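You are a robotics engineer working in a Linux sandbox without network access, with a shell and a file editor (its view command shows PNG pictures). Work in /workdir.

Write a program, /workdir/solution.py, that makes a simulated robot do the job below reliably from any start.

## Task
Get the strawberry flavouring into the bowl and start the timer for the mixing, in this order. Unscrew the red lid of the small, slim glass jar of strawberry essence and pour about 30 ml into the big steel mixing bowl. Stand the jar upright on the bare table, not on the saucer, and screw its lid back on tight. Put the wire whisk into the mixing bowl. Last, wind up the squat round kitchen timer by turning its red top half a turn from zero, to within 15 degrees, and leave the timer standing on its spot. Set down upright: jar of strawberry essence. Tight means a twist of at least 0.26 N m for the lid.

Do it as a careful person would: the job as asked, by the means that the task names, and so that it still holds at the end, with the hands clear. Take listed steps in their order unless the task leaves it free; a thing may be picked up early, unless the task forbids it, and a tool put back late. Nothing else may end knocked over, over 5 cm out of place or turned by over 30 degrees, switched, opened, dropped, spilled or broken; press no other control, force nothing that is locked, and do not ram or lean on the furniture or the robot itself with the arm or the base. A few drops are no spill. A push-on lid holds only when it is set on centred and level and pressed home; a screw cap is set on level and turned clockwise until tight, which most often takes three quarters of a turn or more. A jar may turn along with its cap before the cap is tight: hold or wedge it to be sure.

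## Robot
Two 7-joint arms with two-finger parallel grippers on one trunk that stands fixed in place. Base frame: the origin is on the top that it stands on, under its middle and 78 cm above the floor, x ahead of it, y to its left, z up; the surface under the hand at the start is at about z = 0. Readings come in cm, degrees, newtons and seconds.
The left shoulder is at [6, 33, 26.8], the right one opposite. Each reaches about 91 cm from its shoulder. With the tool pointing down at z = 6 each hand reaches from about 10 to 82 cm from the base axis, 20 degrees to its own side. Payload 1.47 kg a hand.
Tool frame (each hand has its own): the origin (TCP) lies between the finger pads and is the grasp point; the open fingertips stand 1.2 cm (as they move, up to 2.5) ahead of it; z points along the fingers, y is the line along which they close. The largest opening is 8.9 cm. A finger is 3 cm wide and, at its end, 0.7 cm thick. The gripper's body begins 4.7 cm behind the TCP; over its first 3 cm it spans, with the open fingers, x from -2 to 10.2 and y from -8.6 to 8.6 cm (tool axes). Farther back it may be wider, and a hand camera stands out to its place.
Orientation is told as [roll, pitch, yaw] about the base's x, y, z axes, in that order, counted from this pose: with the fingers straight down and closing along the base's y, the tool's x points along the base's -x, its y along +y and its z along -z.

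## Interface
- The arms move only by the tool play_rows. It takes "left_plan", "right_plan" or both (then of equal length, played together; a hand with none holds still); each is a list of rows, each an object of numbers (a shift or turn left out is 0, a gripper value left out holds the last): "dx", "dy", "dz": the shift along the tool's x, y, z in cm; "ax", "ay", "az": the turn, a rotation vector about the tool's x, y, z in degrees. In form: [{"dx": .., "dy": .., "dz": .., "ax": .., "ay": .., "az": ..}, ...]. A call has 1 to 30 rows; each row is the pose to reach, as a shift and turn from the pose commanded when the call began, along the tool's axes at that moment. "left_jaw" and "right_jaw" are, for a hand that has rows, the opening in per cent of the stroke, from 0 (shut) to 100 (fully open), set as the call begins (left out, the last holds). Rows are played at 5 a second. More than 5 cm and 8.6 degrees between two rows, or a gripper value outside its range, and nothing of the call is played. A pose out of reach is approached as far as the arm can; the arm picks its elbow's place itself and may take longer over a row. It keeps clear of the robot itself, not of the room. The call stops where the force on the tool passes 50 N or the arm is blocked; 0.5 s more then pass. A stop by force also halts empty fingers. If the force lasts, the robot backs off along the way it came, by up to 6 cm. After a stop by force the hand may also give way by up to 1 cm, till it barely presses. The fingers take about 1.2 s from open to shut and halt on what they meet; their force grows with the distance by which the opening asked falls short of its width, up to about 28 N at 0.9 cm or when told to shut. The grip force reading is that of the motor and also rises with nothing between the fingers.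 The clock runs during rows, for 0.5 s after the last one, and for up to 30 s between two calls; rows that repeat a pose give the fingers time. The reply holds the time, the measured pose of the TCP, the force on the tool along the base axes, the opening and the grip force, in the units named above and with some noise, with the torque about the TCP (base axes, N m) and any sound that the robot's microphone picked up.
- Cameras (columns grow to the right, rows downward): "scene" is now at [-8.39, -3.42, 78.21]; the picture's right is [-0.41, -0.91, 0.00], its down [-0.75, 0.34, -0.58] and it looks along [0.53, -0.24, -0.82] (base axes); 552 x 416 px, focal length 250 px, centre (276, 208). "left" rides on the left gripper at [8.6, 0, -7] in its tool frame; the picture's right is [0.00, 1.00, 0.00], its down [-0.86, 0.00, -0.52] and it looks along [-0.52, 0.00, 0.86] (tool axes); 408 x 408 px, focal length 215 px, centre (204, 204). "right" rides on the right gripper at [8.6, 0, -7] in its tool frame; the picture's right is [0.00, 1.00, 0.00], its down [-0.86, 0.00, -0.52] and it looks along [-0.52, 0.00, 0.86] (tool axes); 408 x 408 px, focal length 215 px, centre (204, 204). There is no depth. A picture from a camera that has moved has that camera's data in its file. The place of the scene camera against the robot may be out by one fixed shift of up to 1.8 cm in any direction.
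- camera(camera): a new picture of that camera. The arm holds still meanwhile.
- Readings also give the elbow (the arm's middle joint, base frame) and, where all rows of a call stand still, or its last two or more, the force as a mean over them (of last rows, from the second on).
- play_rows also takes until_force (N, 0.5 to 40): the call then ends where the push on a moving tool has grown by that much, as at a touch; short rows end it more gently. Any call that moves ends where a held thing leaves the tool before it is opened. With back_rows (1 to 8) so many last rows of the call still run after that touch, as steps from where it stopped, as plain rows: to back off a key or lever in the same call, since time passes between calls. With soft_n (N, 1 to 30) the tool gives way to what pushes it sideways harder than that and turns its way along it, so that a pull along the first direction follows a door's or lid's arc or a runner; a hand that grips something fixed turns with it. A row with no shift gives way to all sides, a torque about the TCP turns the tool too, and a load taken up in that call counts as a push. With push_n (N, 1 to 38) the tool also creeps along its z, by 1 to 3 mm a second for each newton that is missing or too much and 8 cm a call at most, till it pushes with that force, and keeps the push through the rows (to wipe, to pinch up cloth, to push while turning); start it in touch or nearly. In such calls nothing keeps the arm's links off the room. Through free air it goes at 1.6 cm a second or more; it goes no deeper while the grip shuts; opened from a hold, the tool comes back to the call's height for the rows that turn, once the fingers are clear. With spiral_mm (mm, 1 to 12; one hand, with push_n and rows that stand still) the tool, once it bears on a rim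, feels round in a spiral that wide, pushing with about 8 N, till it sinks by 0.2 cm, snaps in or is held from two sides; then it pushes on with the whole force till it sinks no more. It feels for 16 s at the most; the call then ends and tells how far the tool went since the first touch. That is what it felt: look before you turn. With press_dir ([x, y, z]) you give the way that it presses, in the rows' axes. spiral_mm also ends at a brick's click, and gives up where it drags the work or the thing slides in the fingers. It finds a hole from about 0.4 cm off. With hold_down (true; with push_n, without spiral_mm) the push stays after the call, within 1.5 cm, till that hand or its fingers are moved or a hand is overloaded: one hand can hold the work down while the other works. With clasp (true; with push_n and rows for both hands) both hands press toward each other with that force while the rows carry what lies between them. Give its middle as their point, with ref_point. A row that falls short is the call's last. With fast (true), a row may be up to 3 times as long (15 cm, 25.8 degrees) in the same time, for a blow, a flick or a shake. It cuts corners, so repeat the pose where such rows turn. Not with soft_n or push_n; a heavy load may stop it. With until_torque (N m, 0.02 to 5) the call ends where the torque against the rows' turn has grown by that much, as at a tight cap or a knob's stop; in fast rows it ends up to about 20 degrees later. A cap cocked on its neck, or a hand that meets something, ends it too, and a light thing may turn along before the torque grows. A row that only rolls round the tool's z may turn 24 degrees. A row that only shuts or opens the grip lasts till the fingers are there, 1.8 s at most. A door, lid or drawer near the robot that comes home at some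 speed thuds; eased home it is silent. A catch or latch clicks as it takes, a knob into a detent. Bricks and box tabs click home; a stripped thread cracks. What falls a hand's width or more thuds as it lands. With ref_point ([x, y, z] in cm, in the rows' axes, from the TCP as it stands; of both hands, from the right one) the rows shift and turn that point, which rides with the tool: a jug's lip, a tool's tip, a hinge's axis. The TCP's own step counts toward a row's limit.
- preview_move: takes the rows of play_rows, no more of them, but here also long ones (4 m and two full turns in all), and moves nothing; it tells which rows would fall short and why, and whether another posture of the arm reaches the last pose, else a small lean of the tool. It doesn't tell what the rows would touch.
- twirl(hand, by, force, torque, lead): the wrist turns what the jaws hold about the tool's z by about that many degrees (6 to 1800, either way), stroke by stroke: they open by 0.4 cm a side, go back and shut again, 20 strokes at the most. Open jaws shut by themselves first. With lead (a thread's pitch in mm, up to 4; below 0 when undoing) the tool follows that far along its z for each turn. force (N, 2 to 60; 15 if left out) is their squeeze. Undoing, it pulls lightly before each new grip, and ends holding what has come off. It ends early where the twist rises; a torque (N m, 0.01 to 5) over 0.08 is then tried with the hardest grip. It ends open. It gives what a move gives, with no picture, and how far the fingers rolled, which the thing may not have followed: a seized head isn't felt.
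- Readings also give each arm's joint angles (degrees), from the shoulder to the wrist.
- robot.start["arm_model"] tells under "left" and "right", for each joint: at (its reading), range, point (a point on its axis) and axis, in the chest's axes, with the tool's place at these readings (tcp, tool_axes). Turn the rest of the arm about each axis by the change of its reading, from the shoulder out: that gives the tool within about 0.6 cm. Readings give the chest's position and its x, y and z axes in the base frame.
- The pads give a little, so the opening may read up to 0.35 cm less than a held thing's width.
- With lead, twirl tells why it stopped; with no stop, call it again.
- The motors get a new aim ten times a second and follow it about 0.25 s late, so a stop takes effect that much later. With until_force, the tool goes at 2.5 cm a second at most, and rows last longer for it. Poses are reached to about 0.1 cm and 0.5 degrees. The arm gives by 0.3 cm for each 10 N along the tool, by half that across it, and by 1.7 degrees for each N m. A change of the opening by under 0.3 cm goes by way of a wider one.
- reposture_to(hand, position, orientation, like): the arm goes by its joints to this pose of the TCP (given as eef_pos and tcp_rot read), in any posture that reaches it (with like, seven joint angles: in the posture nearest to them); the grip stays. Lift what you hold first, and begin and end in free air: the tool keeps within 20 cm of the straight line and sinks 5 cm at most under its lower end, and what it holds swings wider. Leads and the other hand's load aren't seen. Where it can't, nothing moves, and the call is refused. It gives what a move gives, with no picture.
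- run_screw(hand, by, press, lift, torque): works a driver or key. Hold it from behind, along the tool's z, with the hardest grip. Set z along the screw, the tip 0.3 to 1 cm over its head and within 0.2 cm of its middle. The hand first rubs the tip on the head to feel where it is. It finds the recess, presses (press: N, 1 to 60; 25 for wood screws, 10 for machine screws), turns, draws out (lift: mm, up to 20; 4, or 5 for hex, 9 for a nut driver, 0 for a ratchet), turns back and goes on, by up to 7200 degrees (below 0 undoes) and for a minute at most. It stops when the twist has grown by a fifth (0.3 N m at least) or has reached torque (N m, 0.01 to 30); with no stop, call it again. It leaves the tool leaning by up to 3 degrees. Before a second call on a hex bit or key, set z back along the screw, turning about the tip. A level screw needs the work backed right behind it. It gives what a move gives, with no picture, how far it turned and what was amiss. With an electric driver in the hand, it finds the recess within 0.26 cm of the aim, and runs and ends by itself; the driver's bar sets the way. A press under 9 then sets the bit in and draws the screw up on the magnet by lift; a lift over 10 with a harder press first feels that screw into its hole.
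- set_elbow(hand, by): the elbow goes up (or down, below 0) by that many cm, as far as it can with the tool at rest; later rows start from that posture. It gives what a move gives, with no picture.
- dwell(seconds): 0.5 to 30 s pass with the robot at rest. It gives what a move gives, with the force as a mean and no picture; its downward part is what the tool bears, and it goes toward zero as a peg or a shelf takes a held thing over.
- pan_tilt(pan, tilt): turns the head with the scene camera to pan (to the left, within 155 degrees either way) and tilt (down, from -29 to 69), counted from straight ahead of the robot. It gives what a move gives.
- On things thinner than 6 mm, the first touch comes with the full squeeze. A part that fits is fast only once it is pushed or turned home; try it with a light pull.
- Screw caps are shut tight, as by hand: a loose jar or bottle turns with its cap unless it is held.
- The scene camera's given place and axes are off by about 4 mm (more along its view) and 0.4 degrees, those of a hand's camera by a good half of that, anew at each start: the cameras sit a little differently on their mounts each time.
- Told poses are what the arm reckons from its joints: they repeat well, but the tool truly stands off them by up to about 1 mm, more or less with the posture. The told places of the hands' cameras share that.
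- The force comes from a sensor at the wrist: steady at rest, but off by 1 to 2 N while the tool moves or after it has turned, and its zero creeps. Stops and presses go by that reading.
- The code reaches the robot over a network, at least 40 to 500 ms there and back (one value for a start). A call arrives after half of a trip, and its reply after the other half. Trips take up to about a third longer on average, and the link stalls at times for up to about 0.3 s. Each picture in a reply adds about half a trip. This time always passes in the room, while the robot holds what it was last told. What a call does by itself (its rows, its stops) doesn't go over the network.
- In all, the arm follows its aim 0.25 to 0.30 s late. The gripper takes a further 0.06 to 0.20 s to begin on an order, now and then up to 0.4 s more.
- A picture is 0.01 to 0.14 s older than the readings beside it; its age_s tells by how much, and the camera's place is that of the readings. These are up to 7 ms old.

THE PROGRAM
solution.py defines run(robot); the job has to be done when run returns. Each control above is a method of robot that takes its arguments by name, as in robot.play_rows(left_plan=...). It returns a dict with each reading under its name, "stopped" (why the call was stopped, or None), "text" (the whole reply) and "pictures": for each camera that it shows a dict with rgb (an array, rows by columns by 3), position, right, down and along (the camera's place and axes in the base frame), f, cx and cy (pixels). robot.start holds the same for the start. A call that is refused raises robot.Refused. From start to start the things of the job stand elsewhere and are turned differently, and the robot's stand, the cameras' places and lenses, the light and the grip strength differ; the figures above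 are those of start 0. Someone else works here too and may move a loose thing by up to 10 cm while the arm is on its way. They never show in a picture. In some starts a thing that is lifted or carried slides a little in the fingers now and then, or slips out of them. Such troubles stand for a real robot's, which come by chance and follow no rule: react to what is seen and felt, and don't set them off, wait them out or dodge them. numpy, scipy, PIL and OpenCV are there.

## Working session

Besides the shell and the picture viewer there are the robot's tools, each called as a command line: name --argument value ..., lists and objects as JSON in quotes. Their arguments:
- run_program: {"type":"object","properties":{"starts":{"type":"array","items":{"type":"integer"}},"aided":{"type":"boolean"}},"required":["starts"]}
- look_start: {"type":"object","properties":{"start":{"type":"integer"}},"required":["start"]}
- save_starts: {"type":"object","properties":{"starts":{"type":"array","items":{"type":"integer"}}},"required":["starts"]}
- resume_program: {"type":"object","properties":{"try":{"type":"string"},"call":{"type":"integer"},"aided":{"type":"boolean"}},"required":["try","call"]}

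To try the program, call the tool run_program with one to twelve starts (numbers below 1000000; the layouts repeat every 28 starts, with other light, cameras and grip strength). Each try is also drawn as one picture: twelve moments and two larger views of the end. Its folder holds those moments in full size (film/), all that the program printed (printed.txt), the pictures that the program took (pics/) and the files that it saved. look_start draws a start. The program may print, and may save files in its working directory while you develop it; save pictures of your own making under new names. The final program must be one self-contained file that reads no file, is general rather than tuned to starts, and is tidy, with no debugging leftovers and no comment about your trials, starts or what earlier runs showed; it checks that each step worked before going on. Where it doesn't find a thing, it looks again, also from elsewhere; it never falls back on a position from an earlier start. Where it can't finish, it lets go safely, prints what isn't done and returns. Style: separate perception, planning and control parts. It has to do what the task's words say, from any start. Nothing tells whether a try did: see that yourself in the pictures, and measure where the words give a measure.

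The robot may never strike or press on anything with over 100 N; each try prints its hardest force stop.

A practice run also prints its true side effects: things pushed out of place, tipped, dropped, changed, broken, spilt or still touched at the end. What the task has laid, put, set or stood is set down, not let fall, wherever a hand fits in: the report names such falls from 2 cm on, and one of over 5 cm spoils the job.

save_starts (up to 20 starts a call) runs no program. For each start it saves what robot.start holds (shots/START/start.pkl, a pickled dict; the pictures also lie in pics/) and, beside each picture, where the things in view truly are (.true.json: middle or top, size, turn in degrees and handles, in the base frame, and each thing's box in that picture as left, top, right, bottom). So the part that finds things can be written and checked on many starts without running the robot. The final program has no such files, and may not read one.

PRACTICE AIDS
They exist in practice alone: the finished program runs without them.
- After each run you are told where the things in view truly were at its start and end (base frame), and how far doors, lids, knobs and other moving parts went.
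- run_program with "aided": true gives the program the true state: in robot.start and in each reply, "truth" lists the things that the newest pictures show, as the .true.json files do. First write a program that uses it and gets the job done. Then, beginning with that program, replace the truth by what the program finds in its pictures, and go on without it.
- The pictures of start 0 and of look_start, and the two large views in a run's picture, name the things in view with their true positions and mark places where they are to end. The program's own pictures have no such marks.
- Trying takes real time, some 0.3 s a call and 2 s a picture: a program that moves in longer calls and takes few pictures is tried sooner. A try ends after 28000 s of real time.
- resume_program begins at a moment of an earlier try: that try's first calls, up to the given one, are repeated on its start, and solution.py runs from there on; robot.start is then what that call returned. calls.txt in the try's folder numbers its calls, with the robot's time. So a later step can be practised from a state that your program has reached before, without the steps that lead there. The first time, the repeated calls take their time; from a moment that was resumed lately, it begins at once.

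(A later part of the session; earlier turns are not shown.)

```bash
cd /workdir; sed -n '/^43 /,$p' runs/013_start56/log.txt | grep -v "    T " | sed -e 's/stopped in row/row/' -e "s/'//g" | cut -c1-175 | awk 'NR<12 || NR>34'
```

```text
43 84.6 play  R [27.54,-3.96,21.0] [-0.1,0.0,-21.9] w5.19 g0.0 F[-0.1,-1.3,0.3] M[0.2,-0.03,0.01] q[45,-20,8,140,3,60,-107]
44 pic right
  . fit top [27.63 -3.8  10.4 ] -0.11 0.01 43
  . centred jar [27.5  -3.96 10.4 ] 0.21
45 85.8 play  R [27.54,-3.97,20.99] [-0.2,0.0,-21.7] w5.19 g0.0 F[-0.2,-1.4,0.1] M[0.2,-0.04,0.01] q[45,-20,8,140,3,60,-107]
46 87.4 play  R [27.5,-3.92,14.32] [0.0,0.1,-21.7] w5.19 g0.0 F[0.0,-1.4,0.3] M[0.21,-0.02,0.01] q[45,-14,8,146,3,47,-107]
47 pic right
  . fit top [27.62 -3.76 10.4 ] -0.13 0.02 43
48 90.1 play {until_force: 6} R [27.52,-3.93,11.33] [0.0,0.1,-21.7] w5.19 g0.1 F[0.01,-0.2,-0.19] M[0.04,0.01,0.0] q[45,-10,9,148,2,42,-107]
49 91.0 play {right_jaw: 58.56} R [27.53,-3.92,11.35] [0.0,0.1,-21.7] w5.19 g0.0 F[0.09,-0.24,-0.02] M[0.04,0.01,0.01] q[45,-10,9,148,2,42,-107]
50 92.1 play  R [27.52,-3.92,11.35] [0.0,0.1,-21.7] w5.19 g0.2 F[0.09,-0.24,-0.02] M[0.03,0.01,0.01] q[45,-10,9,148,2,42,-107]
72 134.6 play {until_force: 8} R [27.5,-3.94,13.63] [0.1,0.1,33.5] w3.85 g27.5 F[-0.2,0.0,0.0] M[-0.01,-0.03,0.0] q[48,-13,5,147,2,46,-161]
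73 135.5 play  R [27.48,-3.94,16.63] [0.1,0.1,33.5] w3.85 g27.4 F[-0.1,0.0,-0.3] M[-0.01,0.0,-0.01] q[48,-16,5,144,2,52,-162]
  . STEP pour the essence
  . pour [(np.float64(8.019569242042515), -70), (np.float64(9.182862695545595), -75), (10.0, -80)]
74 140.0 play  R [29.0,-22.97,6.03] [0.1,0.1,33.6] w3.85 g27.3 F[0.2,0.0,-0.1] M[0.0,0.02,0.01] q[59,-30,-45,170,-36,38,-166]
75 pic right
76 pic left
77 143.0 play  L [28.22,-3.61,21.21] [0.0,78.0,19.8] w4.2 g27.1 F[0.5,0.3,-2.2] M[-0.03,0.06,0.02] q[30,28,0,105,52,108,-144]
78 148.5 play  L [50.38,-16.78,20.66] [1.6,78.0,111.1] w4.2 g27.3 F[0.6,0.6,-0.4] M[0.19,0.11,-0.12] q[40,21,2,116,136,42,-151]
79 pic left
80 pic scene
  . rim 12.90 [ 53.5 -16.7  12.5] 0.41 0.1973566
81 155.9 play  L [47.15,-17.9,19.63] [88.9,5.2,-172.1] w4.2 g27.2 F[-0.05,-0.14,0.11] M[0.27,0.04,0.01] q[26,28,13,118,128,61,-72]
82 pic left
83 161.0 dwel {seconds: 4.0}
84 pic left
85 164.6 play  L [50.33,-16.78,20.72] [0.1,77.9,110.0] w4.2 g26.9 F[0.9,0.7,-0.2] M[0.15,0.11,-0.17] q[39,21,3,116,136,42,-152]
86 167.3 dwel {seconds: 2.0}
87 pic left
88 pic scene
  . STEP stand the jar
89 174.7 play  L [28.3,-3.76,8.2] [-0.2,77.9,19.6] w4.2 g27.3 F[0.4,0.0,-1.7] M[-0.02,0.03,-0.02] q[31,44,0,102,50,100,-154]
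90 176.1 play  L [28.22,-3.73,7.21] [0.0,77.9,19.9] w4.2 g27.4 F[0.37,0.08,-1.85] M[-0.01,0.03,-0.01] q[31,46,0,102,50,99,-154]
91 179.3 play {until_force: 3.0} L [28.23,-3.75,5.16] [0.1,77.9,19.9] w4.2 g26.7 F[0.0,0.2,0.4] M[0.01,0.01,0.0] q[31,48,1,100,50,98,-155]
    STOP row 13 (left hand): the force on the tool changed by as much as was asked; the commanded pose now lies on the rows line, as far along as t
  . stood [-0.01 -0.02 -0.01]
92 180.6 play  L [28.23,-3.75,5.16] [0.0,77.9,19.8] w4.2 g26.5 F[0.07,-0.25,0.23] M[0.01,0.0,-0.02] q[31,48,1,100,50,98,-155]
93 pic left
  . STEP screw the lid on
94 184.8 play  R [27.52,-3.88,16.52] [0.0,0.1,33.6] w3.85 g28.1 F[0.3,0.2,0.0] M[-0.02,0.04,0.0] q[79,-18,-25,144,-9,52,-152]
95 186.2 play  R [27.43,-3.99,13.73] [0.0,0.1,33.5] w3.85 g28.2 F[0.45,0.18,-0.5] M[0.0,0.06,0.01] q[79,-15,-26,147,-8,47,-153]
96 187.3 play  R [27.59,-3.92,13.75] [0.1,0.1,33.5] w3.85 g28.1 F[0.1,0.1,0.0] M[-0.01,0.01,0.0] q[79,-14,-26,147,-8,47,-154]
97 pic right
98 pic left
99 190.1 play {until_force: 4.0} R [27.63,-3.86,12.77] [0.0,0.1,33.5] w3.85 g27.7 F[-0.5,-0.1,0.8] M[-0.03,-0.05,0.0] q[79,-13,-26,147,-8,45,-154]
    STOP row 7 (right hand): the force on the tool changed by as much as was asked; the commanded pose now lies on the rows line, as far along as t
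  . seat [0.13 0.1  1.24]
100 195.8 play {push_n: 8, spiral_mm: 4} R [27.38,-4.04,11.64] [0.0,0.0,33.4] w3.85 g27.4 F[-0.12,-0.8,6.63] M[0.02,-0.09,0.0] q[79,-12,-26,149,-8,42,-154]
    STOP row 2 (right hand): it sank and bears again, or is held from two sides; the commanded pose is now the measured one
    TEXT [the right tool went since the first touch: [-0.24, -0.18, -1.13]]
  . spiral [-0.12 -0.08  0.11]
101 197.2 play {right_jaw: 58.56} R [27.38,-4.04,11.63] [0.0,0.0,33.5] w5.17 g0.2 F[-0.05,0.06,0.18] M[0.01,-0.02,0.0] q[79,-12,-26,149,-8,42,-154]
102 198.3 play  R [27.39,-4.04,11.63] [0.0,0.0,33.5] w5.17 g0.1 F[-0.3,0.0,0.1] M[0.0,-0.04,0.0] q[79,-12,-26,149,-8,42,-154]
103 199.8 play {right_jaw: 0.0} R [27.38,-4.04,11.64] [0.0,0.0,33.5] w3.85 g28.2 F[-0.21,0.0,0.33] M[0.0,-0.02,0.0] q[79,-12,-26,149,-8,42,-154]
104 201.0 dwel {seconds: 0.5}
105 204.5 play {push_n: 4, until_torque: 0.16} R [27.42,-3.99,11.58] [0.2,0.1,-21.4] w3.85 g27.9 F[-0.7,-0.8,5.7] M[-0.12,0.06,0.04] q[72,-11,-18,149,-5,42,-101]
  . screw 54.84 0.04 [-0.08 -0.03  0.05]
106 206.3 play {right_jaw: 58.56} R [27.4,-4.02,11.58] [0.2,0.1,-21.3] w5.28 g0.1 F[-0.2,0.43,0.33] M[-0.08,0.0,0.0] q[72,-11,-18,149,-5,42,-101]
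107 207.8 play  R [27.32,-4.11,11.42] [-0.3,-0.2,33.5] w5.28 g0.1 F[-0.3,0.2,0.0] M[-0.04,-0.04,0.0] q[76,-12,-23,149,-7,42,-154]
108 209.3 play {right_jaw: 0.0} R [27.33,-4.09,11.42] [-0.2,-0.2,33.4] w3.87 g27.6 F[-0.43,0.45,0.25] M[0.01,0.02,0.0] q[76,-12,-23,149,-7,42,-154]
109 210.5 dwel {seconds: 0.5}
110 214.0 play {push_n: 4, until_torque: 0.16} R [27.31,-3.98,11.37] [0.0,-0.1,-21.5] w3.87 g28.0 F[-1.8,2.7,4.0] M[0.0,0.06,0.04] q[69,-11,-16,149,-4,42,-101]
  . screw 109.78 0.05 [-0.19 -0.02 -0.16]
111 215.8 play {right_jaw: 58.56} R [27.32,-3.99,11.36] [0.1,0.0,-21.6] w5.19 g0.1 F[-0.18,0.85,0.04] M[-0.1,0.03,-0.02] q[69,-11,-16,149,-4,42,-101]
112 217.3 play  R [27.44,-4.15,11.23] [-0.1,0.1,33.3] w5.19 g0.0 F[-0.3,0.0,-0.2] M[0.0,-0.04,0.01] q[74,-11,-20,149,-6,42,-156]
113 218.6 play {right_jaw: 0.0} R [27.41,-4.1,11.28] [0.0,0.1,33.2] w3.92 g28.0 F[-0.59,0.85,0.35] M[0.02,0.01,0.0] q[74,-11,-20,149,-6,42,-155]
114 219.8 dwel {seconds: 0.5}
115 223.4 play {push_n: 4, until_torque: 0.16} R [27.39,-4.03,11.21] [0.2,0.1,-21.8] w3.92 g27.9 F[-0.6,3.2,1.5] M[0.1,0.05,-0.01] q[67,-10,-14,149,-4,41,-102]
  . screw 165.03 -0.01 [-0.11 -0.07 -0.32]
116 224.8 play {right_jaw: 58.56} R [27.45,-4.16,11.11] [-0.4,0.0,-21.8] w5.19 g0.1 F[-0.57,1.76,0.58] M[-0.14,-0.01,0.0] q[67,-10,-14,149,-4,42,-102]
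117 226.3 play  R [27.46,-4.15,11.11] [-0.3,0.1,33.4] w5.19 g0.0 F[-0.1,-0.1,0.1] M[0.01,-0.01,-0.01] q[71,-10,-18,149,-5,41,-156]
118 227.8 play {right_jaw: 0.0} R [27.43,-4.09,11.13] [-0.2,0.0,33.4] w3.92 g28.0 F[-0.79,1.03,0.33] M[0.06,-0.02,0.0] q[71,-10,-18,149,-5,41,-156]
119 229.0 dwel {seconds: 0.5}
120 232.5 play {push_n: 4, until_torque: 0.16} R [27.39,-3.99,11.07] [-0.2,0.0,-21.4] w3.92 g28.1 F[-1.0,2.5,3.6] M[0.1,0.1,0.04] q[65,-10,-11,149,-3,41,-103]
  . screw 219.87 0.04 [-0.11 -0.03 -0.46]
121 234.3 play {right_jaw: 58.56} R [27.38,-4.01,11.06] [-0.1,0.0,-21.4] w5.19 g0.2 F[0.01,1.02,0.19] M[-0.13,0.03,-0.01] q[65,-10,-11,149,-3,41,-103]
122 235.8 play  R [27.44,-4.22,10.89] [0.0,0.0,33.3] w5.19 g0.0 F[-0.1,0.1,0.1] M[-0.01,-0.02,-0.01] q[69,-10,-16,149,-4,41,-157]
123 237.3 play {right_jaw: 0.0} R [27.42,-4.12,10.94] [0.1,0.0,33.2] w3.87 g28.0 F[-0.95,1.23,0.33] M[0.06,0.0,0.0] q[69,-10,-16,149,-4,41,-157]
124 238.5 dwel {seconds: 0.5}
125 241.1 play {push_n: 4, until_torque: 0.16} R [27.39,-4.05,10.91] [0.1,0.1,2.6] w3.87 g28.2 F[-1.0,0.9,0.6] M[-0.01,0.0,-0.21] q[65,-10,-12,149,-3,41,-127]
    STOP row 10 (right hand): the torque grew by the amount asked; the commanded pose is now the measured one
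  . screw 250.71 -0.21 [-0.11 -0.09 -0.62]
126 242.4 play {right_jaw: 58.56} R [27.39,-4.05,10.9] [0.1,0.1,3.1] w5.19 g0.0 F[-0.23,0.38,-0.02] M[-0.07,-0.01,0.0] q[65,-10,-12,149,-3,41,-127]
127 243.7 play  R [27.39,-4.05,10.89] [0.1,0.1,33.7] w5.19 g0.1 F[0.0,-0.1,0.0] M[0.02,0.0,0.0] q[68,-10,-14,149,-4,41,-158]
128 245.2 play {right_jaw: 0.0} R [27.4,-4.07,10.89] [0.0,0.1,33.6] w3.85 g27.3 F[0.15,-0.35,0.19] M[-0.03,-0.02,0.0] q[68,-10,-14,149,-4,41,-157]
129 246.4 dwel {seconds: 0.5}
130 247.5 play  R [27.39,-4.07,10.89] [-0.1,0.1,31.2] w3.85 g28.2 F[0.0,-0.2,0.1] M[-0.01,-0.03,0.25] q[67,-10,-14,149,-4,41,-155]
  . tighten 3.00 0.24 -0.22
131 248.7 play  R [27.39,-4.07,10.88] [-0.1,0.1,28.3] w3.85 g27.6 F[-0.1,0.2,0.1] M[-0.03,-0.04,0.28] q[67,-10,-14,149,-4,41,-152]
  . tighten 6.00 0.27 -0.26
132 249.8 play  R [27.38,-4.06,10.88] [0.0,0.0,25.2] w3.85 g28.0 F[-0.3,0.1,0.2] M[-0.02,-0.07,0.34] q[66,-10,-13,149,-4,41,-149]
  . tighten 9.00 0.33 -0.31
133 250.9 play  R [27.38,-4.06,10.88] [0.0,0.0,22.3] w3.85 g28.5 F[0.1,0.4,0.1] M[-0.03,-0.01,0.4] q[66,-10,-13,149,-3,41,-146]
  . tighten 12.00 0.39 -0.37
134 252.0 play  R [27.37,-4.05,10.87] [0.0,0.0,19.5] w3.85 g28.2 F[0.2,0.3,0.1] M[-0.02,0.0,0.45] q[66,-10,-12,149,-3,41,-143]
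  . tighten 15.00 0.44 -0.40
135 253.1 play {right_jaw: 58.56} R [27.39,-4.07,10.86] [0.0,0.1,18.7] w5.17 g0.0 F[-0.09,0.3,0.11] M[-0.03,-0.03,0.0] q[66,-10,-12,149,-3,41,-143]
136 254.7 play  R [27.37,-4.08,21.03] [0.1,0.0,18.7] w5.17 g0.0 F[0.0,0.5,-0.1] M[-0.06,-0.01,-0.01] q[65,-21,-10,140,-4,60,-142]
137 256.4 play  R [27.39,-4.08,33.96] [0.0,0.0,18.7] w5.17 g0.2 F[-0.3,0.3,0.1] M[-0.06,-0.05,-0.01] q[66,-24,-10,121,-4,82,-141]
138 260.7 repo  R [39.73,-36.79,37.19] [0.3,0.0,-179.0] w5.17 g0.1 F[0.0,2.2,0.1] M[-0.32,0.03,-0.02] q[76,-53,-46,115,-37,105,33]
139 pic left
  . fit top [27.53 -4.09 10.4 ] -0.01 0.01 41
140 262.6 play {left_jaw: 81.08} L [28.2,-3.81,5.15] [-0.2,78.1,19.6] w7.19 g0.0 F[-0.18,0.3,-0.1] M[-0.02,0.01,0.06] q[31,49,1,100,50,98,-155]
141 265.3 play  L [31.08,-2.78,26.2] [-0.3,77.9,19.1] w7.19 g0.0 F[-0.2,0.0,-0.1] M[0.0,0.02,0.02] q[26,28,2,97,52,115,-138]
  . STEP put the whisk into the bowl
  . whisk plans 31 1.71
  . whisk plan right 75 -6.05
142 267.3 play  L [31.02,-2.79,34.08] [-0.5,77.9,18.9] w7.19 g0.1 F[-0.3,0.3,-0.3] M[-0.03,0.04,0.05] q[24,22,4,93,55,120,-130]
143 271.4 repo  L [39.7,36.69,37.16] [-0.3,-0.1,179.0] w7.19 g0.1 F[0.5,0.5,2.6] M[-0.09,0.1,0.01] q[76,-53,-46,115,-37,105,33]
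144 273.6 repo  R [44.79,9.78,33.96] [0.4,14.9,-178.9] w5.17 g0.0 F[-0.3,1.8,-0.2] M[-0.27,-0.01,-0.09] q[52,12,1,87,-13,72,54]
145 275.4 play {right_jaw: 100.0} R [45.59,10.62,21.01] [-0.3,15.1,-179.2] w8.89 g0.0 F[-0.3,1.9,-0.1] M[-0.26,-0.02,-0.1] q[51,17,1,102,-15,52,59]
146 pic right
  . whisk [45.91 10.69  1.4 ] 0 1.08
147 278.1 play  R [45.35,10.34,11.03] [-0.3,15.1,-179.2] w8.89 g0.2 F[-0.2,2.3,-0.2] M[-0.33,0.0,-0.11] q[51,24,0,109,-18,38,63]
148 pic right
  . whisk [45.98 10.56  1.4 ] 8 1.09
149 280.5 play {right_jaw: 56.31} R [45.51,10.5,6.19] [-0.2,15.0,-178.1] w4.95 g0.1 F[-0.3,2.3,0.0] M[-0.34,-0.01,-0.11] q[51,29,-1,110,-20,32,64]
150 282.6 play {until_force: 6} R [45.53,10.55,3.12] [-0.2,15.0,-178.1] w4.95 g0.0 F[-0.1,-0.2,-0.5] M[0.03,-0.04,0.01] q[52,33,-2,110,-21,29,66]
151 284.3 play {right_jaw: 0.0} R [45.53,10.55,3.13] [-0.3,15.0,-178.1] w2.05 g27.8 F[-0.1,-0.13,-0.37] M[0.04,-0.05,0.03] q[52,33,-2,110,-21,29,66]
152 pic right
153 286.4 play  R [41.49,10.37,6.07] [-0.2,14.9,-178.1] w2.05 g27.5 F[0.0,-0.3,-1.1] M[0.05,0.04,0.01] q[55,25,-1,116,-21,31,69]
154 291.7 play  R [40.53,-15.36,23.87] [-0.5,15.1,173.7] w2.05 g28.4 F[0.2,0.0,-0.9] M[0.02,0.05,0.0] q[42,-26,-10,143,-17,51,48]
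155 pic right
156 pic scene
  . rim 12.90 [ 54.2 -16.8  12.5] 0.50 0.24000438
157 296.2 play  R [41.25,-15.39,19.65] [-0.2,-22.4,173.9] w2.05 g28.3 F[0.8,0.1,0.0] M[-0.01,0.09,0.02] q[42,4,-22,117,11,80,22]
158 pic right
159 301.4 play {until_force: 2.0} R [41.28,-15.43,16.07] [-0.3,-22.4,173.9] w2.05 g27.3 F[0.8,-0.1,-0.2] M[0.01,0.02,0.0] q[42,6,-22,120,12,75,20]
    STOP row 21 (right hand): the force on the tool changed by as much as was asked; the commanded pose now lies on the rows line, as far along as 
  . whisk down True [ 0.1  -0.01 -0.7 ]
160 302.7 play {right_jaw: 40.54} R [41.29,-15.43,16.09] [-0.3,-22.3,173.9] w3.56 g0.1 F[0.01,-0.02,-0.25] M[0.0,-0.01,0.0] q[42,6,-22,120,12,75,20]
161 pic right
162 305.2 play  R [43.94,-15.78,22.54] [-0.3,-22.3,173.9] w3.56 g0.1 F[0.0,0.0,-0.4] M[0.0,0.02,0.0] q[40,7,-22,108,12,86,21]
163 306.7 play {right_jaw: 100.0} R [43.89,-15.8,28.54] [-0.7,-22.3,174.0] w8.89 g0.1 F[-0.26,-0.09,0.38] M[0.0,0.01,0.0] q[39,5,-22,101,11,95,22]
164 pic right
165 pic scene
  . STEP wind the timer
  . roll [13.25 -4.5   6.  ] 95 138.46 2.30
166 309.3 play  R [43.86,-15.79,33.97] [-0.6,-22.2,173.9] w8.89 g0.0 F[0.0,-0.1,-0.6] M[0.03,0.03,-0.02] q[38,5,-21,92,11,104,24]
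167 311.3 repo  R [39.73,-36.72,37.1] [0.3,-0.3,-179.2] w8.89 g0.1 F[-0.4,0.0,-0.6] M[-0.01,-0.05,0.0] q[76,-53,-46,115,-37,105,33]
168 313.4 repo  L [13.17,-4.53,33.98] [-0.2,0.1,-174.0] w7.19 g0.1 F[0.5,1.2,2.4] M[-0.19,0.09,-0.01] q[80,-18,-1,117,0,81,86]
169 315.2 play {left_jaw: 85.59} L [13.31,-4.45,20.98] [0.0,-0.2,-174.1] w7.59 g0.1 F[0.3,0.6,2.5] M[-0.1,0.05,0.01] q[78,-16,1,136,0,60,85]
170 pic left
  . fit top [12.79 -3.92  5.9 ] 0.02 0.01 43
171 317.4 play  L [13.33,-4.5,20.97] [0.1,0.0,95.8] w7.59 g0.1 F[1.0,0.8,1.5] M[-0.13,0.17,0.01] q[90,-16,-10,136,-3,60,-3]
172 pic left
  . fit top [13.03 -3.71  5.9 ] -0.04 0.01 43
  . centred timer [13.02 -3.94  5.9 ] 0.23
173 play_rows REFUSED row 1 steps farther than a row can; nothing moved
```

```bash
cd /workdir/dev/src; wc -l *.py; cat 00_head.py 01_dev.py 05_things.py 10_geometry.py 20_body.py
```

```text
   10 00_head.py
    7 01_dev.py
   15 05_things.py
   98 10_geometry.py
  133 20_body.py
  261 30_view.py
   64 40_table.py
  235 50_plan.py
  160 60_arm.py
  356 70_job.py
 1339 total
import copy
import math
from collections import namedtuple

import cv2
import numpy as np
from numpy.linalg import norm
from scipy import ndimage, optimize
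from scipy.spatial.transform import Rotation

LOG = []  # DEV
def note(*a):  # DEV
    with np.printoptions(precision=2, suppress=True, linewidth=250):  # DEV
        line = ' '.join('%.2f' % x if isinstance(x, float) else str(x) for x in a)  # DEV
    LOG.append(line)  # DEV
    if LOGFILE: print('  .', line, file=LOGFILE[0], flush=True)  # DEV
LOGFILE = []  # DEV
# ---------------------------------------------------------------- the things (cm, degrees, N m)

JAR_RADIUS, JAR_HEIGHT, MOUTH_RADIUS = 2.15, 10.0, 1.6
LID_RADIUS, LID_HEIGHT, CAPPED_HEIGHT = 1.95, 1.8, 10.4
LID_RINGS = ((0.0, 1.75), (-0.2, 1.95), (-1.8, 1.95))     # (height from the top, radius)
THREAD_PITCH = 0.3
SAUCER_RADIUS, SAUCER_FLOOR, SAUCER_RIM = 7.5, 0.6, 2.0
BOWL_RADIUS, BOWL_HEIGHT, BOWL_FLOOR = 12.9, 12.5, 0.7
TIMER_RADIUS, TIMER_HEIGHT = 3.1, 5.9
TIMER_RINGS = ((0.0, 2.0), (-0.4, 2.75), (-1.0, 3.1))
WHISK_HANDLE, HANDLE_RADIUS, HANDLE_HEIGHT = 11.2, 1.1, 1.4
WHISK_TIP, HEAD_RADIUS = 22.4, 2.75                       # the tip is counted from the handle's middle
WHISK_PITCH = 4.5                                         # lying on the table, its head is the higher end
CLUTTER_HEIGHT = 6.0

# ---------------------------------------------------------------- geometry

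UP = np.array([0.0, 0.0, 1.0])
FINGERS_DOWN = np.diag([-1.0, 1.0, -1.0])
Pose = namedtuple("Pose", "p R")


class Trouble(Exception):
    """A step did not work out; the message says what was seen or felt."""


class Lost(Trouble):
    """A thing is not in sight near its last place."""


def turn(rotvec):
    return Rotation.from_rotvec(np.asarray(rotvec, float), degrees=True).as_matrix()


def rotvec(R):
    return Rotation.from_matrix(R).as_rotvec(degrees=True)


def wrap(angle):
    return (angle + 180.0) % 360.0 - 180.0


def heading(angle):
    """Level unit vector(s) at this azimuth."""
    a = np.radians(angle)
    return np.stack([np.cos(a), np.sin(a), np.zeros_like(a)], -1)


def tilted(bearing, dip):
    """The unit vector along a bearing that dips below the level."""
    return heading(bearing) * math.cos(math.radians(dip)) - UP * math.sin(math.radians(dip))


def azimuth(v):
    return math.degrees(math.atan2(v[1], v[0]))


def at(place, z):
    return np.array([place[0], place[1], z], float)


def gap(a, b):
    """Distance of two places, seen from above."""
    return math.hypot(a[0] - b[0], a[1] - b[1])


def downward(yaw):
    """Fingers down; the hand's camera stands out toward the azimuth yaw + 180."""
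    return turn(UP * yaw) @ FINGERS_DOWN


def sideways(bearing, dip):
    """Fingers along the bearing and dipping below the level, camera on top."""
    return turn(heading(bearing + 90) * (dip - 90)) @ downward(bearing + 180)


def lathe(place, rings):
    """Points on level circles, given as (height, radius), round an upright axis."""
    return np.vstack([at(place, z) + heading(np.arange(0, 360, 5.0)) * radius for z, radius in rings])


def shifted(pose, by):
    return Pose(pose.p + by, pose.R)


def between(start, waypoints, step, angle):
    """Poses through the waypoints, at most step cm and angle degrees apart."""
    poses = []
    for end in waypoints:
        swing = rotvec(start.R.T @ end.R)
        n = max(1, math.ceil(max(norm(end.p - start.p) / step, norm(swing) / angle)))
        poses += [Pose(start.p + (end.p - start.p) * i / n, start.R @ turn(swing * i / n))
                  for i in range(1, n + 1)]
        start = end
    return poses


def rolling(point, first, last, step, lead=0.0):
    """Poses of a hand that points down and rolls from yaw to yaw, rising by lead cm for each left turn."""
    yaws = np.linspace(first, last, 1 + max(1, math.ceil(abs(last - first) / step)))[1:]
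    return [Pose(point + UP * lead * (yaw - first) / 360, downward(yaw)) for yaw in yaws]


def yaw_of(pose, near):
    """The yaw of a hand that points down, counted so that it is closest to near."""
    return near + wrap(azimuth(pose.R[:, 1]) - 90 - near)


def pose_in(reading, hand):
    R = Rotation.from_euler("xyz", reading[hand + "_tcp_rot"], degrees=True).as_matrix()
    return Pose(np.array(reading[hand + "_eef_pos"], float), R @ FINGERS_DOWN)


# ---------------------------------------------------------------- the robot's body

HANDS = ("left", "right")
FULL_OPENING = 8.88
JOINT_MARGIN = np.array([8, 8, 8, 2, 8, 8, 8])


def finger_reach(opening):
    """How far the fingertips stand ahead of the TCP."""
    return float(np.interp(opening, [2.2, 4.4, 6.2, FULL_OPENING], [2.5, 2.38, 2.05, 1.2]))


def hand_balls(opening):
    """The hand as balls (x, y, z, radius) in the tool frame."""
    tip, half = finger_reach(opening), opening / 2
    balls = [(8.85, 0, -7.5, 1.8), (6, 0, -9, 1.3), (0, 0, -7, 2.6)]
    for s in (-1, 1):
        balls += [(x, s * (half + 0.45), tip - z, 0.8) for x in (-0.8, 0.8) for z in (0.7, 2, 3.3)]
        balls += [(0, s * (half + 1.3), tip - 4.7, 1.5), (0, s * (half + 2.6), -4.6, 1.6),
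                  (0, s * 3.2, -7, 2.6), (0, s * 1.5, -10, 3.7)]
    balls += [(0, 0, -z, 4.3) for z in range(13, 27, 3)]
    return np.array(balls, float)


def placed(balls, pose):
    return np.column_stack([balls[:, :3] @ pose.R.T + pose.p, balls[:, 3]])


def rod(a, b, radius):
    n = 2 + int(norm(np.subtract(b, a)) / (0.6 * radius))
    return np.column_stack([np.linspace(a, b, n), np.full(n, radius)])


def ball_gap(a, b):
    return (norm(a[:, None, :3] - b[None, :, :3], axis=-1) - a[:, None, 3] - b[None, :, 3]).min()


def post(place, radius, height):
    """An upright cylinder that stands on the table."""
    return [place[0], place[1], radius, height]


def post_gap(balls, posts):
    aside = norm(balls[:, None, :2] - posts[:, :2], axis=-1) - posts[:, 2]
    above = balls[:, None, 2] - posts[:, 3]
    outside = np.hypot(np.maximum(aside, 0), np.maximum(above, 0)) + np.minimum(np.maximum(aside, above), 0)
    return (outside - balls[:, 3:]).min(initial=99.0)


class Linkage:
    """Forward and inverse kinematics of one arm."""

    def __init__(self, start, hand):
        model, chest = start["arm_model"][hand], np.array(start["chest position"], float)
        self.told = np.array(model["at"], float)
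        self.low, self.high = np.array(model["range"], float).T
        self.points = np.array(model["point"], float) + chest
        self.axes = np.array(model["axis"], float)
        self.axes /= norm(self.axes, axis=1)[:, None]
        self.skews = [np.cross(np.eye(3), axis) for axis in self.axes]
        u, _, v = np.linalg.svd(np.array(model["tool_axes"], float).T)
        self.tool = Pose(np.array(model["tcp"], float) + chest, u @ v)
        self.shoulder = self.points[0]

    def forward(self, q):
        """The tool's pose, and a point and the axis of each joint."""
        R, t, points, axes = np.eye(3), np.zeros(3), np.empty((7, 3)), np.empty((7, 3))
        for i, (a, k) in enumerate(zip(np.radians(q - self.told), self.skews)):
            points[i], axes[i] = R @ self.points[i] + t, R @ self.axes[i]
            R = R + R @ k @ (math.sin(a) * np.eye(3) + (1 - math.cos(a)) * k)
            t = points[i] - R @ self.points[i]
        return Pose(R @ self.tool.p + t, R @ self.tool.R), points, axes

    def solve(self, pose, q, easy=False):
        """Joint angles near q for a pose, or None; with easy, the elbow is drawn upward."""
        q = np.array(q, float)
        for k in range(45):
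            tool, points, axes = self.forward(q)
            error = np.r_[pose.p - tool.p, 20 * np.radians(rotvec(pose.R @ tool.R.T))]
            size, easing = norm(error), easy and k < 15
            if size < 0.05 and not easing:
                return q
            J = np.vstack([np.cross(axes, tool.p - points).T, 20 * axes.T])
            inverse = J.T @ np.linalg.inv(J @ J.T + np.eye(6))
            step = np.degrees(inverse @ error) * min(1.0, 10 / max(size, 1e-9))
            if easing:
                step -= (np.eye(7) - inverse @ J)[:, 2] * 0.6 * q[2]
            q = np.clip(q + step, self.low + JOINT_MARGIN, self.high - JOINT_MARGIN)
        return None

    def follow(self, poses, q):
        """Joint angles along a path, or None where the arm cannot keep to it."""
        track = []
        for pose in poses:
            onward = self.solve(pose, q)
            if onward is None or np.abs(onward - q).max() > 50:
                return None
            track.append(q := onward)
        return track

    def postures(self, pose):
        """Elbow-up postures for a pose, those with the most play in the wrist first."""
        reach = pose.p - 25 * pose.R[:, 2] - self.shoulder
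        swing = azimuth(reach) * self.axes[0, 2]
        across = np.cross(heading(azimuth(reach)), pose.R[:, 2])[2] * self.axes[0, 2]
        found = []
        for roll in (-120, 0, 120):
            q = self.solve(pose, [swing, 0, 0, 120, 90 * across, 65, roll], easy=True)
            sound = q is not None and abs(q[2]) < 45 and q[5] > 10 and abs(q[0] - swing) < 60
            if sound and all(np.abs(q - other).max() > 30 for other in found):
                found.append(q)
        return sorted(found, key=lambda q: abs(q[4]) + abs(q[6]))

    def balls(self, q, opening):
        """The arm, from its shoulder out, as balls in the base frame."""
        tool, points, axes = self.forward(q)
        shoulder, upper, elbow, wrist = points[1:5]
        forearm = wrist + axes[4] * ((elbow - wrist) @ axes[4])
        back, halfway = tool.p - 25 * tool.R[:, 2], 0.45 * (upper - shoulder)
        hump, knee = shoulder + 7 * axes[1], elbow - 7 * axes[3]
        return np.vstack([
            placed(hand_balls(opening), tool), rod(back, wrist, 4.6),
            rod(back - 3 * axes[5], wrist - 5 * axes[5], 4.2), rod(wrist, forearm, 5.0),
            rod(forearm, knee, 5.2), rod(knee, elbow, 5.2), rod(upper, shoulder + halfway, 5.4),
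            rod(hump + halfway, hump, 5.0), rod(hump, shoulder, 5.6), rod(shoulder, at(shoulder, 2), 5.6)])


def trunk_balls():
    """The stand of the head: foot, clamp and pole."""
    return np.vstack([rod([0, 0, 0], [0, 0, 2], 5.5), rod([1, 0, 10], [-8, 0, 10], 3.3),
                      rod([-5, 0, 12], [-11, 0, 70], 2.8)])
```

```bash
cd /workdir/dev/src; cat 30_view.py 40_table.py
```

```text
# ---------------------------------------------------------------- perception

TABLE = (0.0, 90.0, -45.0, 45.0)      # x and y limits of the part that is looked at
REACH = 13.0                          # how far from its last place a thing is looked for


class View:
    """A picture with its camera, and which of its pixels the robot does not cover."""

    def __init__(self, picture, robot_balls):
        self.rgb = np.asarray(picture["rgb"], np.float32)
        self.eye = np.array(picture["position"], float)
        self.axes = np.array([picture["right"], picture["down"], picture["along"]], float)
        self.f, self.centre = float(picture["f"]), np.array([picture["cx"], picture["cy"]], float) - 0.5
        height, width = self.rgb.shape[:2]
        v, u = np.mgrid[:height:2, :width:2]
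        rays = np.stack([u - self.centre[0], v - self.centre[1], np.full(u.shape, self.f)], -1) @ self.axes
        self.rays = (rays / norm(rays, axis=-1, keepdims=True)).astype(np.float32)
        self.open = ~self.covered(robot_balls + [0, 0, 0, 0.35])
        top = self.rgb[self.open] if self.open.any() else self.rgb.reshape(-1, 3)
        self.rgb /= np.maximum(np.median(top, axis=0), 1.0)
        smooth = cv2.GaussianBlur(self.rgb, (0, 0), 0.7)
        self.red = self.rgb[..., 0] - self.rgb[..., 1:].max(axis=-1)
        self.redness = (smooth[..., 0] - smooth[..., 1:].max(axis=-1)) / (smooth.sum(axis=-1) + 0.15)
        self.colour = np.ptp(smooth, axis=-1) / (smooth.sum(axis=-1) + 0.3)
        self.shade = np.log(smooth.mean(axis=-1) + 0.15)

    def covered(self, balls):
        """The pixels that these balls cover."""
        mask = np.zeros(self.rays.shape[:2], bool)
        for *middle, radius in balls:
            line = (middle - self.eye).astype(np.float32)
            if norm(line) > radius + 2.0:
                mask |= self.rays @ line > math.sqrt(line @ line - radius ** 2)
        return mask.repeat(2, 0).repeat(2, 1)[:self.rgb.shape[0], :self.rgb.shape[1]]

    def without(self, posts):
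        """This view with the pixels closed that show any of these posts."""
        other, mask = copy.copy(self), np.zeros(self.open.shape, np.uint8)
        for x, y, radius, height in posts:
            corners = lathe((x, y), ((0, radius + 0.5), (height + 0.3, radius + 0.5)))
            ahead = corners[(corners - self.eye) @ self.axes[2] > 1.0]
            if len(ahead) > 2:
                cv2.fillConvexPoly(mask, cv2.convexHull(np.clip(self.pixels(ahead), -9999, 9999).astype(np.int32)), 1)
        other.open = self.open & (mask == 0)
        return other

    def pixels(self, points):
        local = (np.asarray(points, float) - self.eye) @ self.axes.T
        return self.centre + self.f * local[..., :2] / np.maximum(local[..., 2:], 1e-3)

    def read(self, image, pixels):
        """Values of an image at a 2D array of pixels, zero outside it."""
        pixels = np.clip(pixels, -10, 5000).astype(np.float32)
        return cv2.remap(image.astype(np.float32), pixels[..., 0], pixels[..., 1], cv2.INTER_LINEAR)

    def flat(self, image, points):
        """An image laid on a 2D array of points, and where it is valid there."""
        pixels = self.pixels(points)
        return self.read(image, pixels), self.read(self.open, pixels) > 0.99


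def sheet(limits, z, cell):
    """A level grid of points."""
    x, y = np.meshgrid(np.arange(limits[0], limits[1], cell), np.arange(limits[2], limits[3], cell),
                       indexing="ij")
    return np.stack([x, y, np.full(x.shape, z)], -1)


def around(place, reach=REACH):
    return TABLE if place is None else (place[0] - reach, place[0] + reach, place[1] - reach, place[1] + reach)


def within(points, limits, avoid=()):
    """Which points lie inside the limits and outside the (place, radius) circles to avoid."""
    x, y = points[..., 0], points[..., 1]
    inside = (x >= limits[0]) & (x <= limits[1]) & (y >= limits[2]) & (y <= limits[3])
    for place, radius in avoid:
        inside &= np.hypot(x - place[0], y - place[1]) > radius
    return inside


def stencil(reach, cell):
    n = int(reach / cell) + 1
    return np.mgrid[-n:n + 1, -n:n + 1] * cell


def sweep(image, kernel):
    return cv2.filter2D(image.astype(np.float32), -1, kernel.astype(np.float32), borderType=cv2.BORDER_CONSTANT)


def peak(score, points):
    index = np.unravel_index(np.argmax(score), score.shape)
    return points[index], float(score[index])


def edge_lines(view, points, cell, faint):
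    """Edge directions on a level grid as doubled angles (cos, sin), and where they are valid."""
    shade, valid = view.flat(view.shade, points)
    valid = ndimage.binary_erosion(valid, iterations=2)
    gx, gy = np.gradient(cv2.GaussianBlur(shade, (0, 0), 0.6), cell)
    weight = valid / (gx ** 2 + gy ** 2 + faint ** 2)
    return (gx ** 2 - gy ** 2) * weight, 2 * gx * gy * weight, valid


def find_red_top(views, height, radius, near=None):
    """The middle of a round red top of this radius at this height, or None."""
    cell = 0.25
    points = sheet(around(near), height, cell)
    r = np.hypot(*stencil(radius + 1.8, cell))
    disc, ring = r < 0.9 * radius, (r > radius + 0.4) & (r < radius + 1.5)
    total, seen = 0.0, 0.0
    for view in views:
        red, valid = view.flat(np.clip((view.redness - 0.1) / 0.1, 0, 1), points)
        gaudy, _ = view.flat(np.clip((view.colour - 0.1) / 0.1, 0, 1), points)
        total += sweep(red * valid, disc) / disc.sum() - sweep(gaudy * valid, ring) / ring.sum()
        seen += sweep(valid, disc) / disc.sum()
    place, score = peak(total / np.maximum(seen + 0.2, 1.0), points)
    note("red top", height, place, score)  # DEV
    return place if score > 0.4 else None


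def fit_red_top(view, top, rings):
    """The middle of a round red top, from its outline on the side away from the table, or None."""
    circle = heading(np.arange(0, 360, 5.0))
    shape = np.vstack([circle * radius + UP * z for z, radius in rings])
    top = np.array(top, float)
    for span in (1.2, 0.5, 0.35):
        middle, scale = view.pixels(top), view.f / ((top - view.eye) @ view.axes[2])
        upward = azimuth(view.pixels(top + UP) - middle)
        normals = heading(upward + np.linspace(-105, 105, 43))[:, :2]
        outline = view.pixels(top + shape)
        contacts = np.argmax(normals @ outline.T, axis=1)
        steps = np.linspace(-span, span, 41) * scale
        probes = outline[contacts][:, None] + steps[None, :, None] * normals[:, None]
        profile = view.read(view.red, probes)
        inside, outside = profile[:, :8].max(axis=1), profile[:, -3:].mean(axis=1)
        level = (inside + outside) / 2
        last = np.clip(40 - np.argmax(profile[:, ::-1] > level[:, None], axis=1), 0, 39)
        a, b = (profile[np.arange(len(last)), last + k] for k in (0, 1))
        offsets = steps[last] + (steps[1] - steps[0]) * (a - level) / np.maximum(a - b, 1e-6)
        good = (inside > 0.15) & (outside < 0.4 * inside) & (view.read(view.open, probes).min(axis=1) > 0.99)
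        if good.sum() < 20:
            return None
        slopes = [np.sum((view.pixels(top + shape[contacts] + 0.01 * axis) - outline[contacts]) * normals, axis=1)
                  for axis in np.eye(3)[:2]]
        A = np.column_stack([100 * slopes[0], 100 * slopes[1], np.full(len(normals), scale)])[good]
        fit = optimize.least_squares(lambda x: A @ x - offsets[good], np.zeros(3), loss="cauchy", f_scale=0.5)
        top[:2] += fit.x[:2]
    note("fit top", top, fit.x[2], np.median(np.abs(fit.fun)) / scale, good.sum())  # DEV
    return top if abs(fit.x[2]) < 0.35 and np.median(np.abs(fit.fun)) < 0.05 * scale else None


def without_bias(sightings, yaws):
    """The true place and the camera's own error, which turns with the hand, from sightings at two yaws."""
    (a, b), (u, v) = [complex(*place[:2]) for place in sightings], np.exp(1j * np.radians(yaws))
    bias = (a - b) / (u - v)
    return np.array([(a - u * bias).real, (a - u * bias).imag, sightings[0][2]]), abs(bias)


def find_rim(views, height, radius, near=None):
    """The middle of a level round rim, or None."""
    cell = 0.4
    points = sheet(around(near, REACH + radius + 1), height, cell)
    x, y = stencil(radius + 1, cell)
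    ring = np.exp(-0.5 * ((np.hypot(x, y) - radius + 0.2) / 0.35) ** 2)
    ring /= ring.sum()
    double = 2 * np.arctan2(y, x)
    total, seen = 0.0, 0.0
    for view in views:
        cos, sin, valid = edge_lines(view, points, cell, 0.08)
        total += sweep(cos, ring * np.cos(double)) + sweep(sin, ring * np.sin(double))
        seen += sweep(valid, ring)
    scores = total / (seen + 0.35) * within(points, around(near))
    place, score = peak(scores, points)
    note("rim", radius, place, score, np.where(norm(points - place, axis=-1) > 3, scores, 0).max())  # DEV
    return place if score > 0.3 else None


class Strip:
    """A level grid laid along a bearing, for means over rectangles beside each of its points."""

    def __init__(self, middle, z, bearing, reach, cell):
        along, aside = stencil(reach, cell)[..., None]
        self.points = at(middle, z) + along * heading(bearing) + aside * heading(bearing + 90)
        self.cell = cell

    def mean(self, layer, along, aside):
        size = [round((b - a) / self.cell / 2) * 2 + 1 for a, b in (aside, along)]
        shift = [-round((a + b) / self.cell / 2) for a, b in (along, aside)]
        return np.roll(cv2.blur(layer.astype(np.float32), size), shift, (0, 1))


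def whisk_likeness(views, strip):
    """A whisk shows as a bright colourless bar with lengthwise edges, and wires ahead of it."""
    half, shine, layers, seen = WHISK_HANDLE / 2, 0.0, 0.0, 0.0
    spans = ((0.4 - half, 0), (0, half - 0.4))
    for view in views:
        shade, _ = view.flat(view.shade, strip.points)
        gaudy, _ = view.flat(np.clip((view.colour - 0.06) / 0.08, 0, 1), strip.points)
        crosswise, _, valid = edge_lines(view, strip.points, strip.cell, 0.12)
        contrasts = [strip.mean(shade, span, (-0.6, 0.6)) - strip.mean(shade, span, side)
                     for span in spans for side in ((-2.0, -1.1), (1.1, 2.0))]
        whole = strip.mean(valid, (-half, half), (-2.0, 2.0)) > 0.95
        shine = np.maximum(shine, np.min(contrasts, axis=0) * whole)
        layers, seen = layers + np.array([-crosswise, gaudy * valid]), seen + valid
    lengthwise, gaudy = layers / (np.maximum(seen, 1.5) + 0.3)
    handle = np.minimum(*[strip.mean(lengthwise, span, (-1.2, 1.2)) for span in spans])
    wires = np.minimum(*[strip.mean(lengthwise, (half + a, half + a + 4), (-1.3, 1.3)) for a in (1, 5)])
    marks = np.clip([shine / 0.15, handle / 0.3, wires / 0.12], 0, 1.5)
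    return marks.prod(axis=0) ** (1 / 3) - 6 * strip.mean(gaudy, (-half, half), (-3.2, 3.2))


def handle_contrast(view, strip):
    """How well a bright bar of the handle's size stands out."""
    half = WHISK_HANDLE / 2
    shade, _ = view.flat(view.shade, strip.points)
    sides = sum(strip.mean(shade, (-half, half), side) for side in ((-1.6, -0.8), (0.8, 1.6)))
    ends = sum(strip.mean(shade, end, (-0.8, 0.8)) for end in ((-half - 1.5, -half), (half, half + 1.5)))
    return strip.mean(shade, (-half, half), (-0.8, 0.8)) - 0.4 * sides - 0.1 * ends


def best_strip(measure, middle, reach, cell, bearings):
    """The place, score and bearing at which a measure of strips is highest."""
    found = []
    for bearing in bearings:
        strip = Strip(middle, HANDLE_HEIGHT, bearing, reach + WHISK_HANDLE + 5, cell)
        inside = within(strip.points, TABLE) & ~within(strip.points, TABLE, [(middle, reach)])
        found.append((*peak(np.where(inside, measure(strip), -1), strip.points), bearing))
    return max(found, key=lambda match: match[1])


def find_whisk(views, near=None):
    """The middle of the whisk's handle and the bearing of its head, or None."""
    middle, reach = ((40, 0), 55) if near is None else (near, REACH)
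    place, score, bearing = best_strip(lambda strip: whisk_likeness(views, strip), middle, reach, 0.35,
                                       range(0, 360, 8))
    note("whisk", place, bearing, score)  # DEV
    if score < 0.9:
        return None
    place, _, bearing = best_strip(lambda strip: sum(handle_contrast(view, strip) for view in views),
                                   place, 3.0, 0.1, bearing + np.arange(-12, 12.1, 1.0))
    return place, wrap(bearing)


def find_clutter(views, known):
    """Posts that cover whatever else lies on the table: places that no view shows smooth and colourless."""
    views, masks = [view.without(known) for view in views], []
    for view in views:
        slope = np.hypot(*np.gradient(cv2.GaussianBlur(view.shade, (0, 0), 1.0)))
        masks.append(ndimage.binary_closing(((slope > 0.025) | (view.colour > 0.075)) & view.open, iterations=2))
    ground = sheet(TABLE, 0.0, 1.0)
    solid = np.zeros(ground.shape[:2], bool)
    for z in np.arange(1.5, CLUTTER_HEIGHT):
        sights = [view.flat(mask, ground + z * UP) for view, mask in zip(views, masks)]
        busy = sum(valid & (share > 0.3) for share, valid in sights)
        solid |= (busy >= 3) & (busy == sum(valid for _, valid in sights))
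    solid &= within(ground, TABLE, [(place, place[2] + 3.5) for place in known])
    solid = ndimage.binary_opening(ndimage.binary_fill_holes(solid), np.ones((2, 2)))
    return np.array([post(place, 1.2, CLUTTER_HEIGHT) for place in ground[::2, ::2][solid[::2, ::2]]]).reshape(-1, 4)


def whisk_balls(middle, axis):
    along = np.linspace(-WHISK_HANDLE / 2, WHISK_TIP - HEAD_RADIUS, 18)
    radius = np.interp(along, [WHISK_HANDLE / 2, WHISK_TIP - 6], [HANDLE_RADIUS, HEAD_RADIUS])
    return np.column_stack([middle + along[:, None] * axis, radius])


class Table:
    """Where the things were last seen: the middles of their tops and rims, and the whisk's line."""

    def __init__(self):
        self.timer = self.jar = self.saucer = self.bowl = self.whisk = None
        self.clutter = np.zeros((0, 4))

    def missing(self):
        return [name for name in ("timer", "jar", "saucer", "bowl", "whisk") if getattr(self, name) is None]

    def posts(self, *but):
        """The known things as posts, all but the named ones."""
        sizes = {"timer": (TIMER_RADIUS, TIMER_HEIGHT), "jar": (JAR_RADIUS, CAPPED_HEIGHT + SAUCER_FLOOR),
                 "saucer": (SAUCER_RADIUS, SAUCER_RIM), "bowl": (BOWL_RADIUS, BOWL_HEIGHT)}
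        posts = [post(getattr(self, name), *size) for name, size in sizes.items()
                 if name not in but and getattr(self, name) is not None]
        if "whisk" not in but and self.whisk is not None:
            posts += [post(ball, ball[3], ball[2] + ball[3]) for ball in whisk_balls(*self.whisk)]
        return np.array(posts).reshape(-1, 4)

    def obstacles(self, *but):
        return np.vstack([self.posts(*but), self.clutter])

    def lay_whisk(self, middle, bearing):
        self.whisk = middle, tilted(bearing, -WHISK_PITCH)

    def stand_jar(self, place):
        on_saucer = self.saucer is not None and gap(place, self.saucer) < SAUCER_RADIUS - JAR_RADIUS
        self.jar = at(place, CAPPED_HEIGHT + SAUCER_FLOOR * on_saucer)

    def spot(self, name, views, anywhere=False):
        """Looks for a thing in the views, near its last place or anywhere, and tells whether it was seen."""
        last = self.whisk[0] if name == "whisk" and self.whisk else getattr(self, name)
        near = self.jar if name == "saucer" and last is None else None if anywhere else last
        hidden = {"jar": ("jar", "saucer", "bowl", "whisk"), "timer": ("timer", "saucer", "bowl", "whisk")}
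        views = [view.without(self.posts(*hidden.get(name, (name,)))) for view in views]
        if name == "whisk":
            found = find_whisk(views, near)
        elif name == "timer":
            found = find_red_top(views, TIMER_HEIGHT - 0.6, TIMER_RADIUS - 0.1, near)
        elif name == "jar":
            found = find_red_top(views, CAPPED_HEIGHT + SAUCER_FLOOR if last is None else last[2], LID_RADIUS, near)
        else:
            found = find_rim(views, *((BOWL_HEIGHT, BOWL_RADIUS) if name == "bowl" else (SAUCER_RIM, SAUCER_RADIUS)),
                             near)
        if found is None:
            return False
        if name == "whisk":
            self.lay_whisk(*found)
        elif name == "jar":
            self.stand_jar(found)
        else:
            setattr(self, name, at(found, TIMER_HEIGHT) if name == "timer" else found)
        if name == "saucer" and self.jar is not None:
            self.stand_jar(self.jar)
        return True
```

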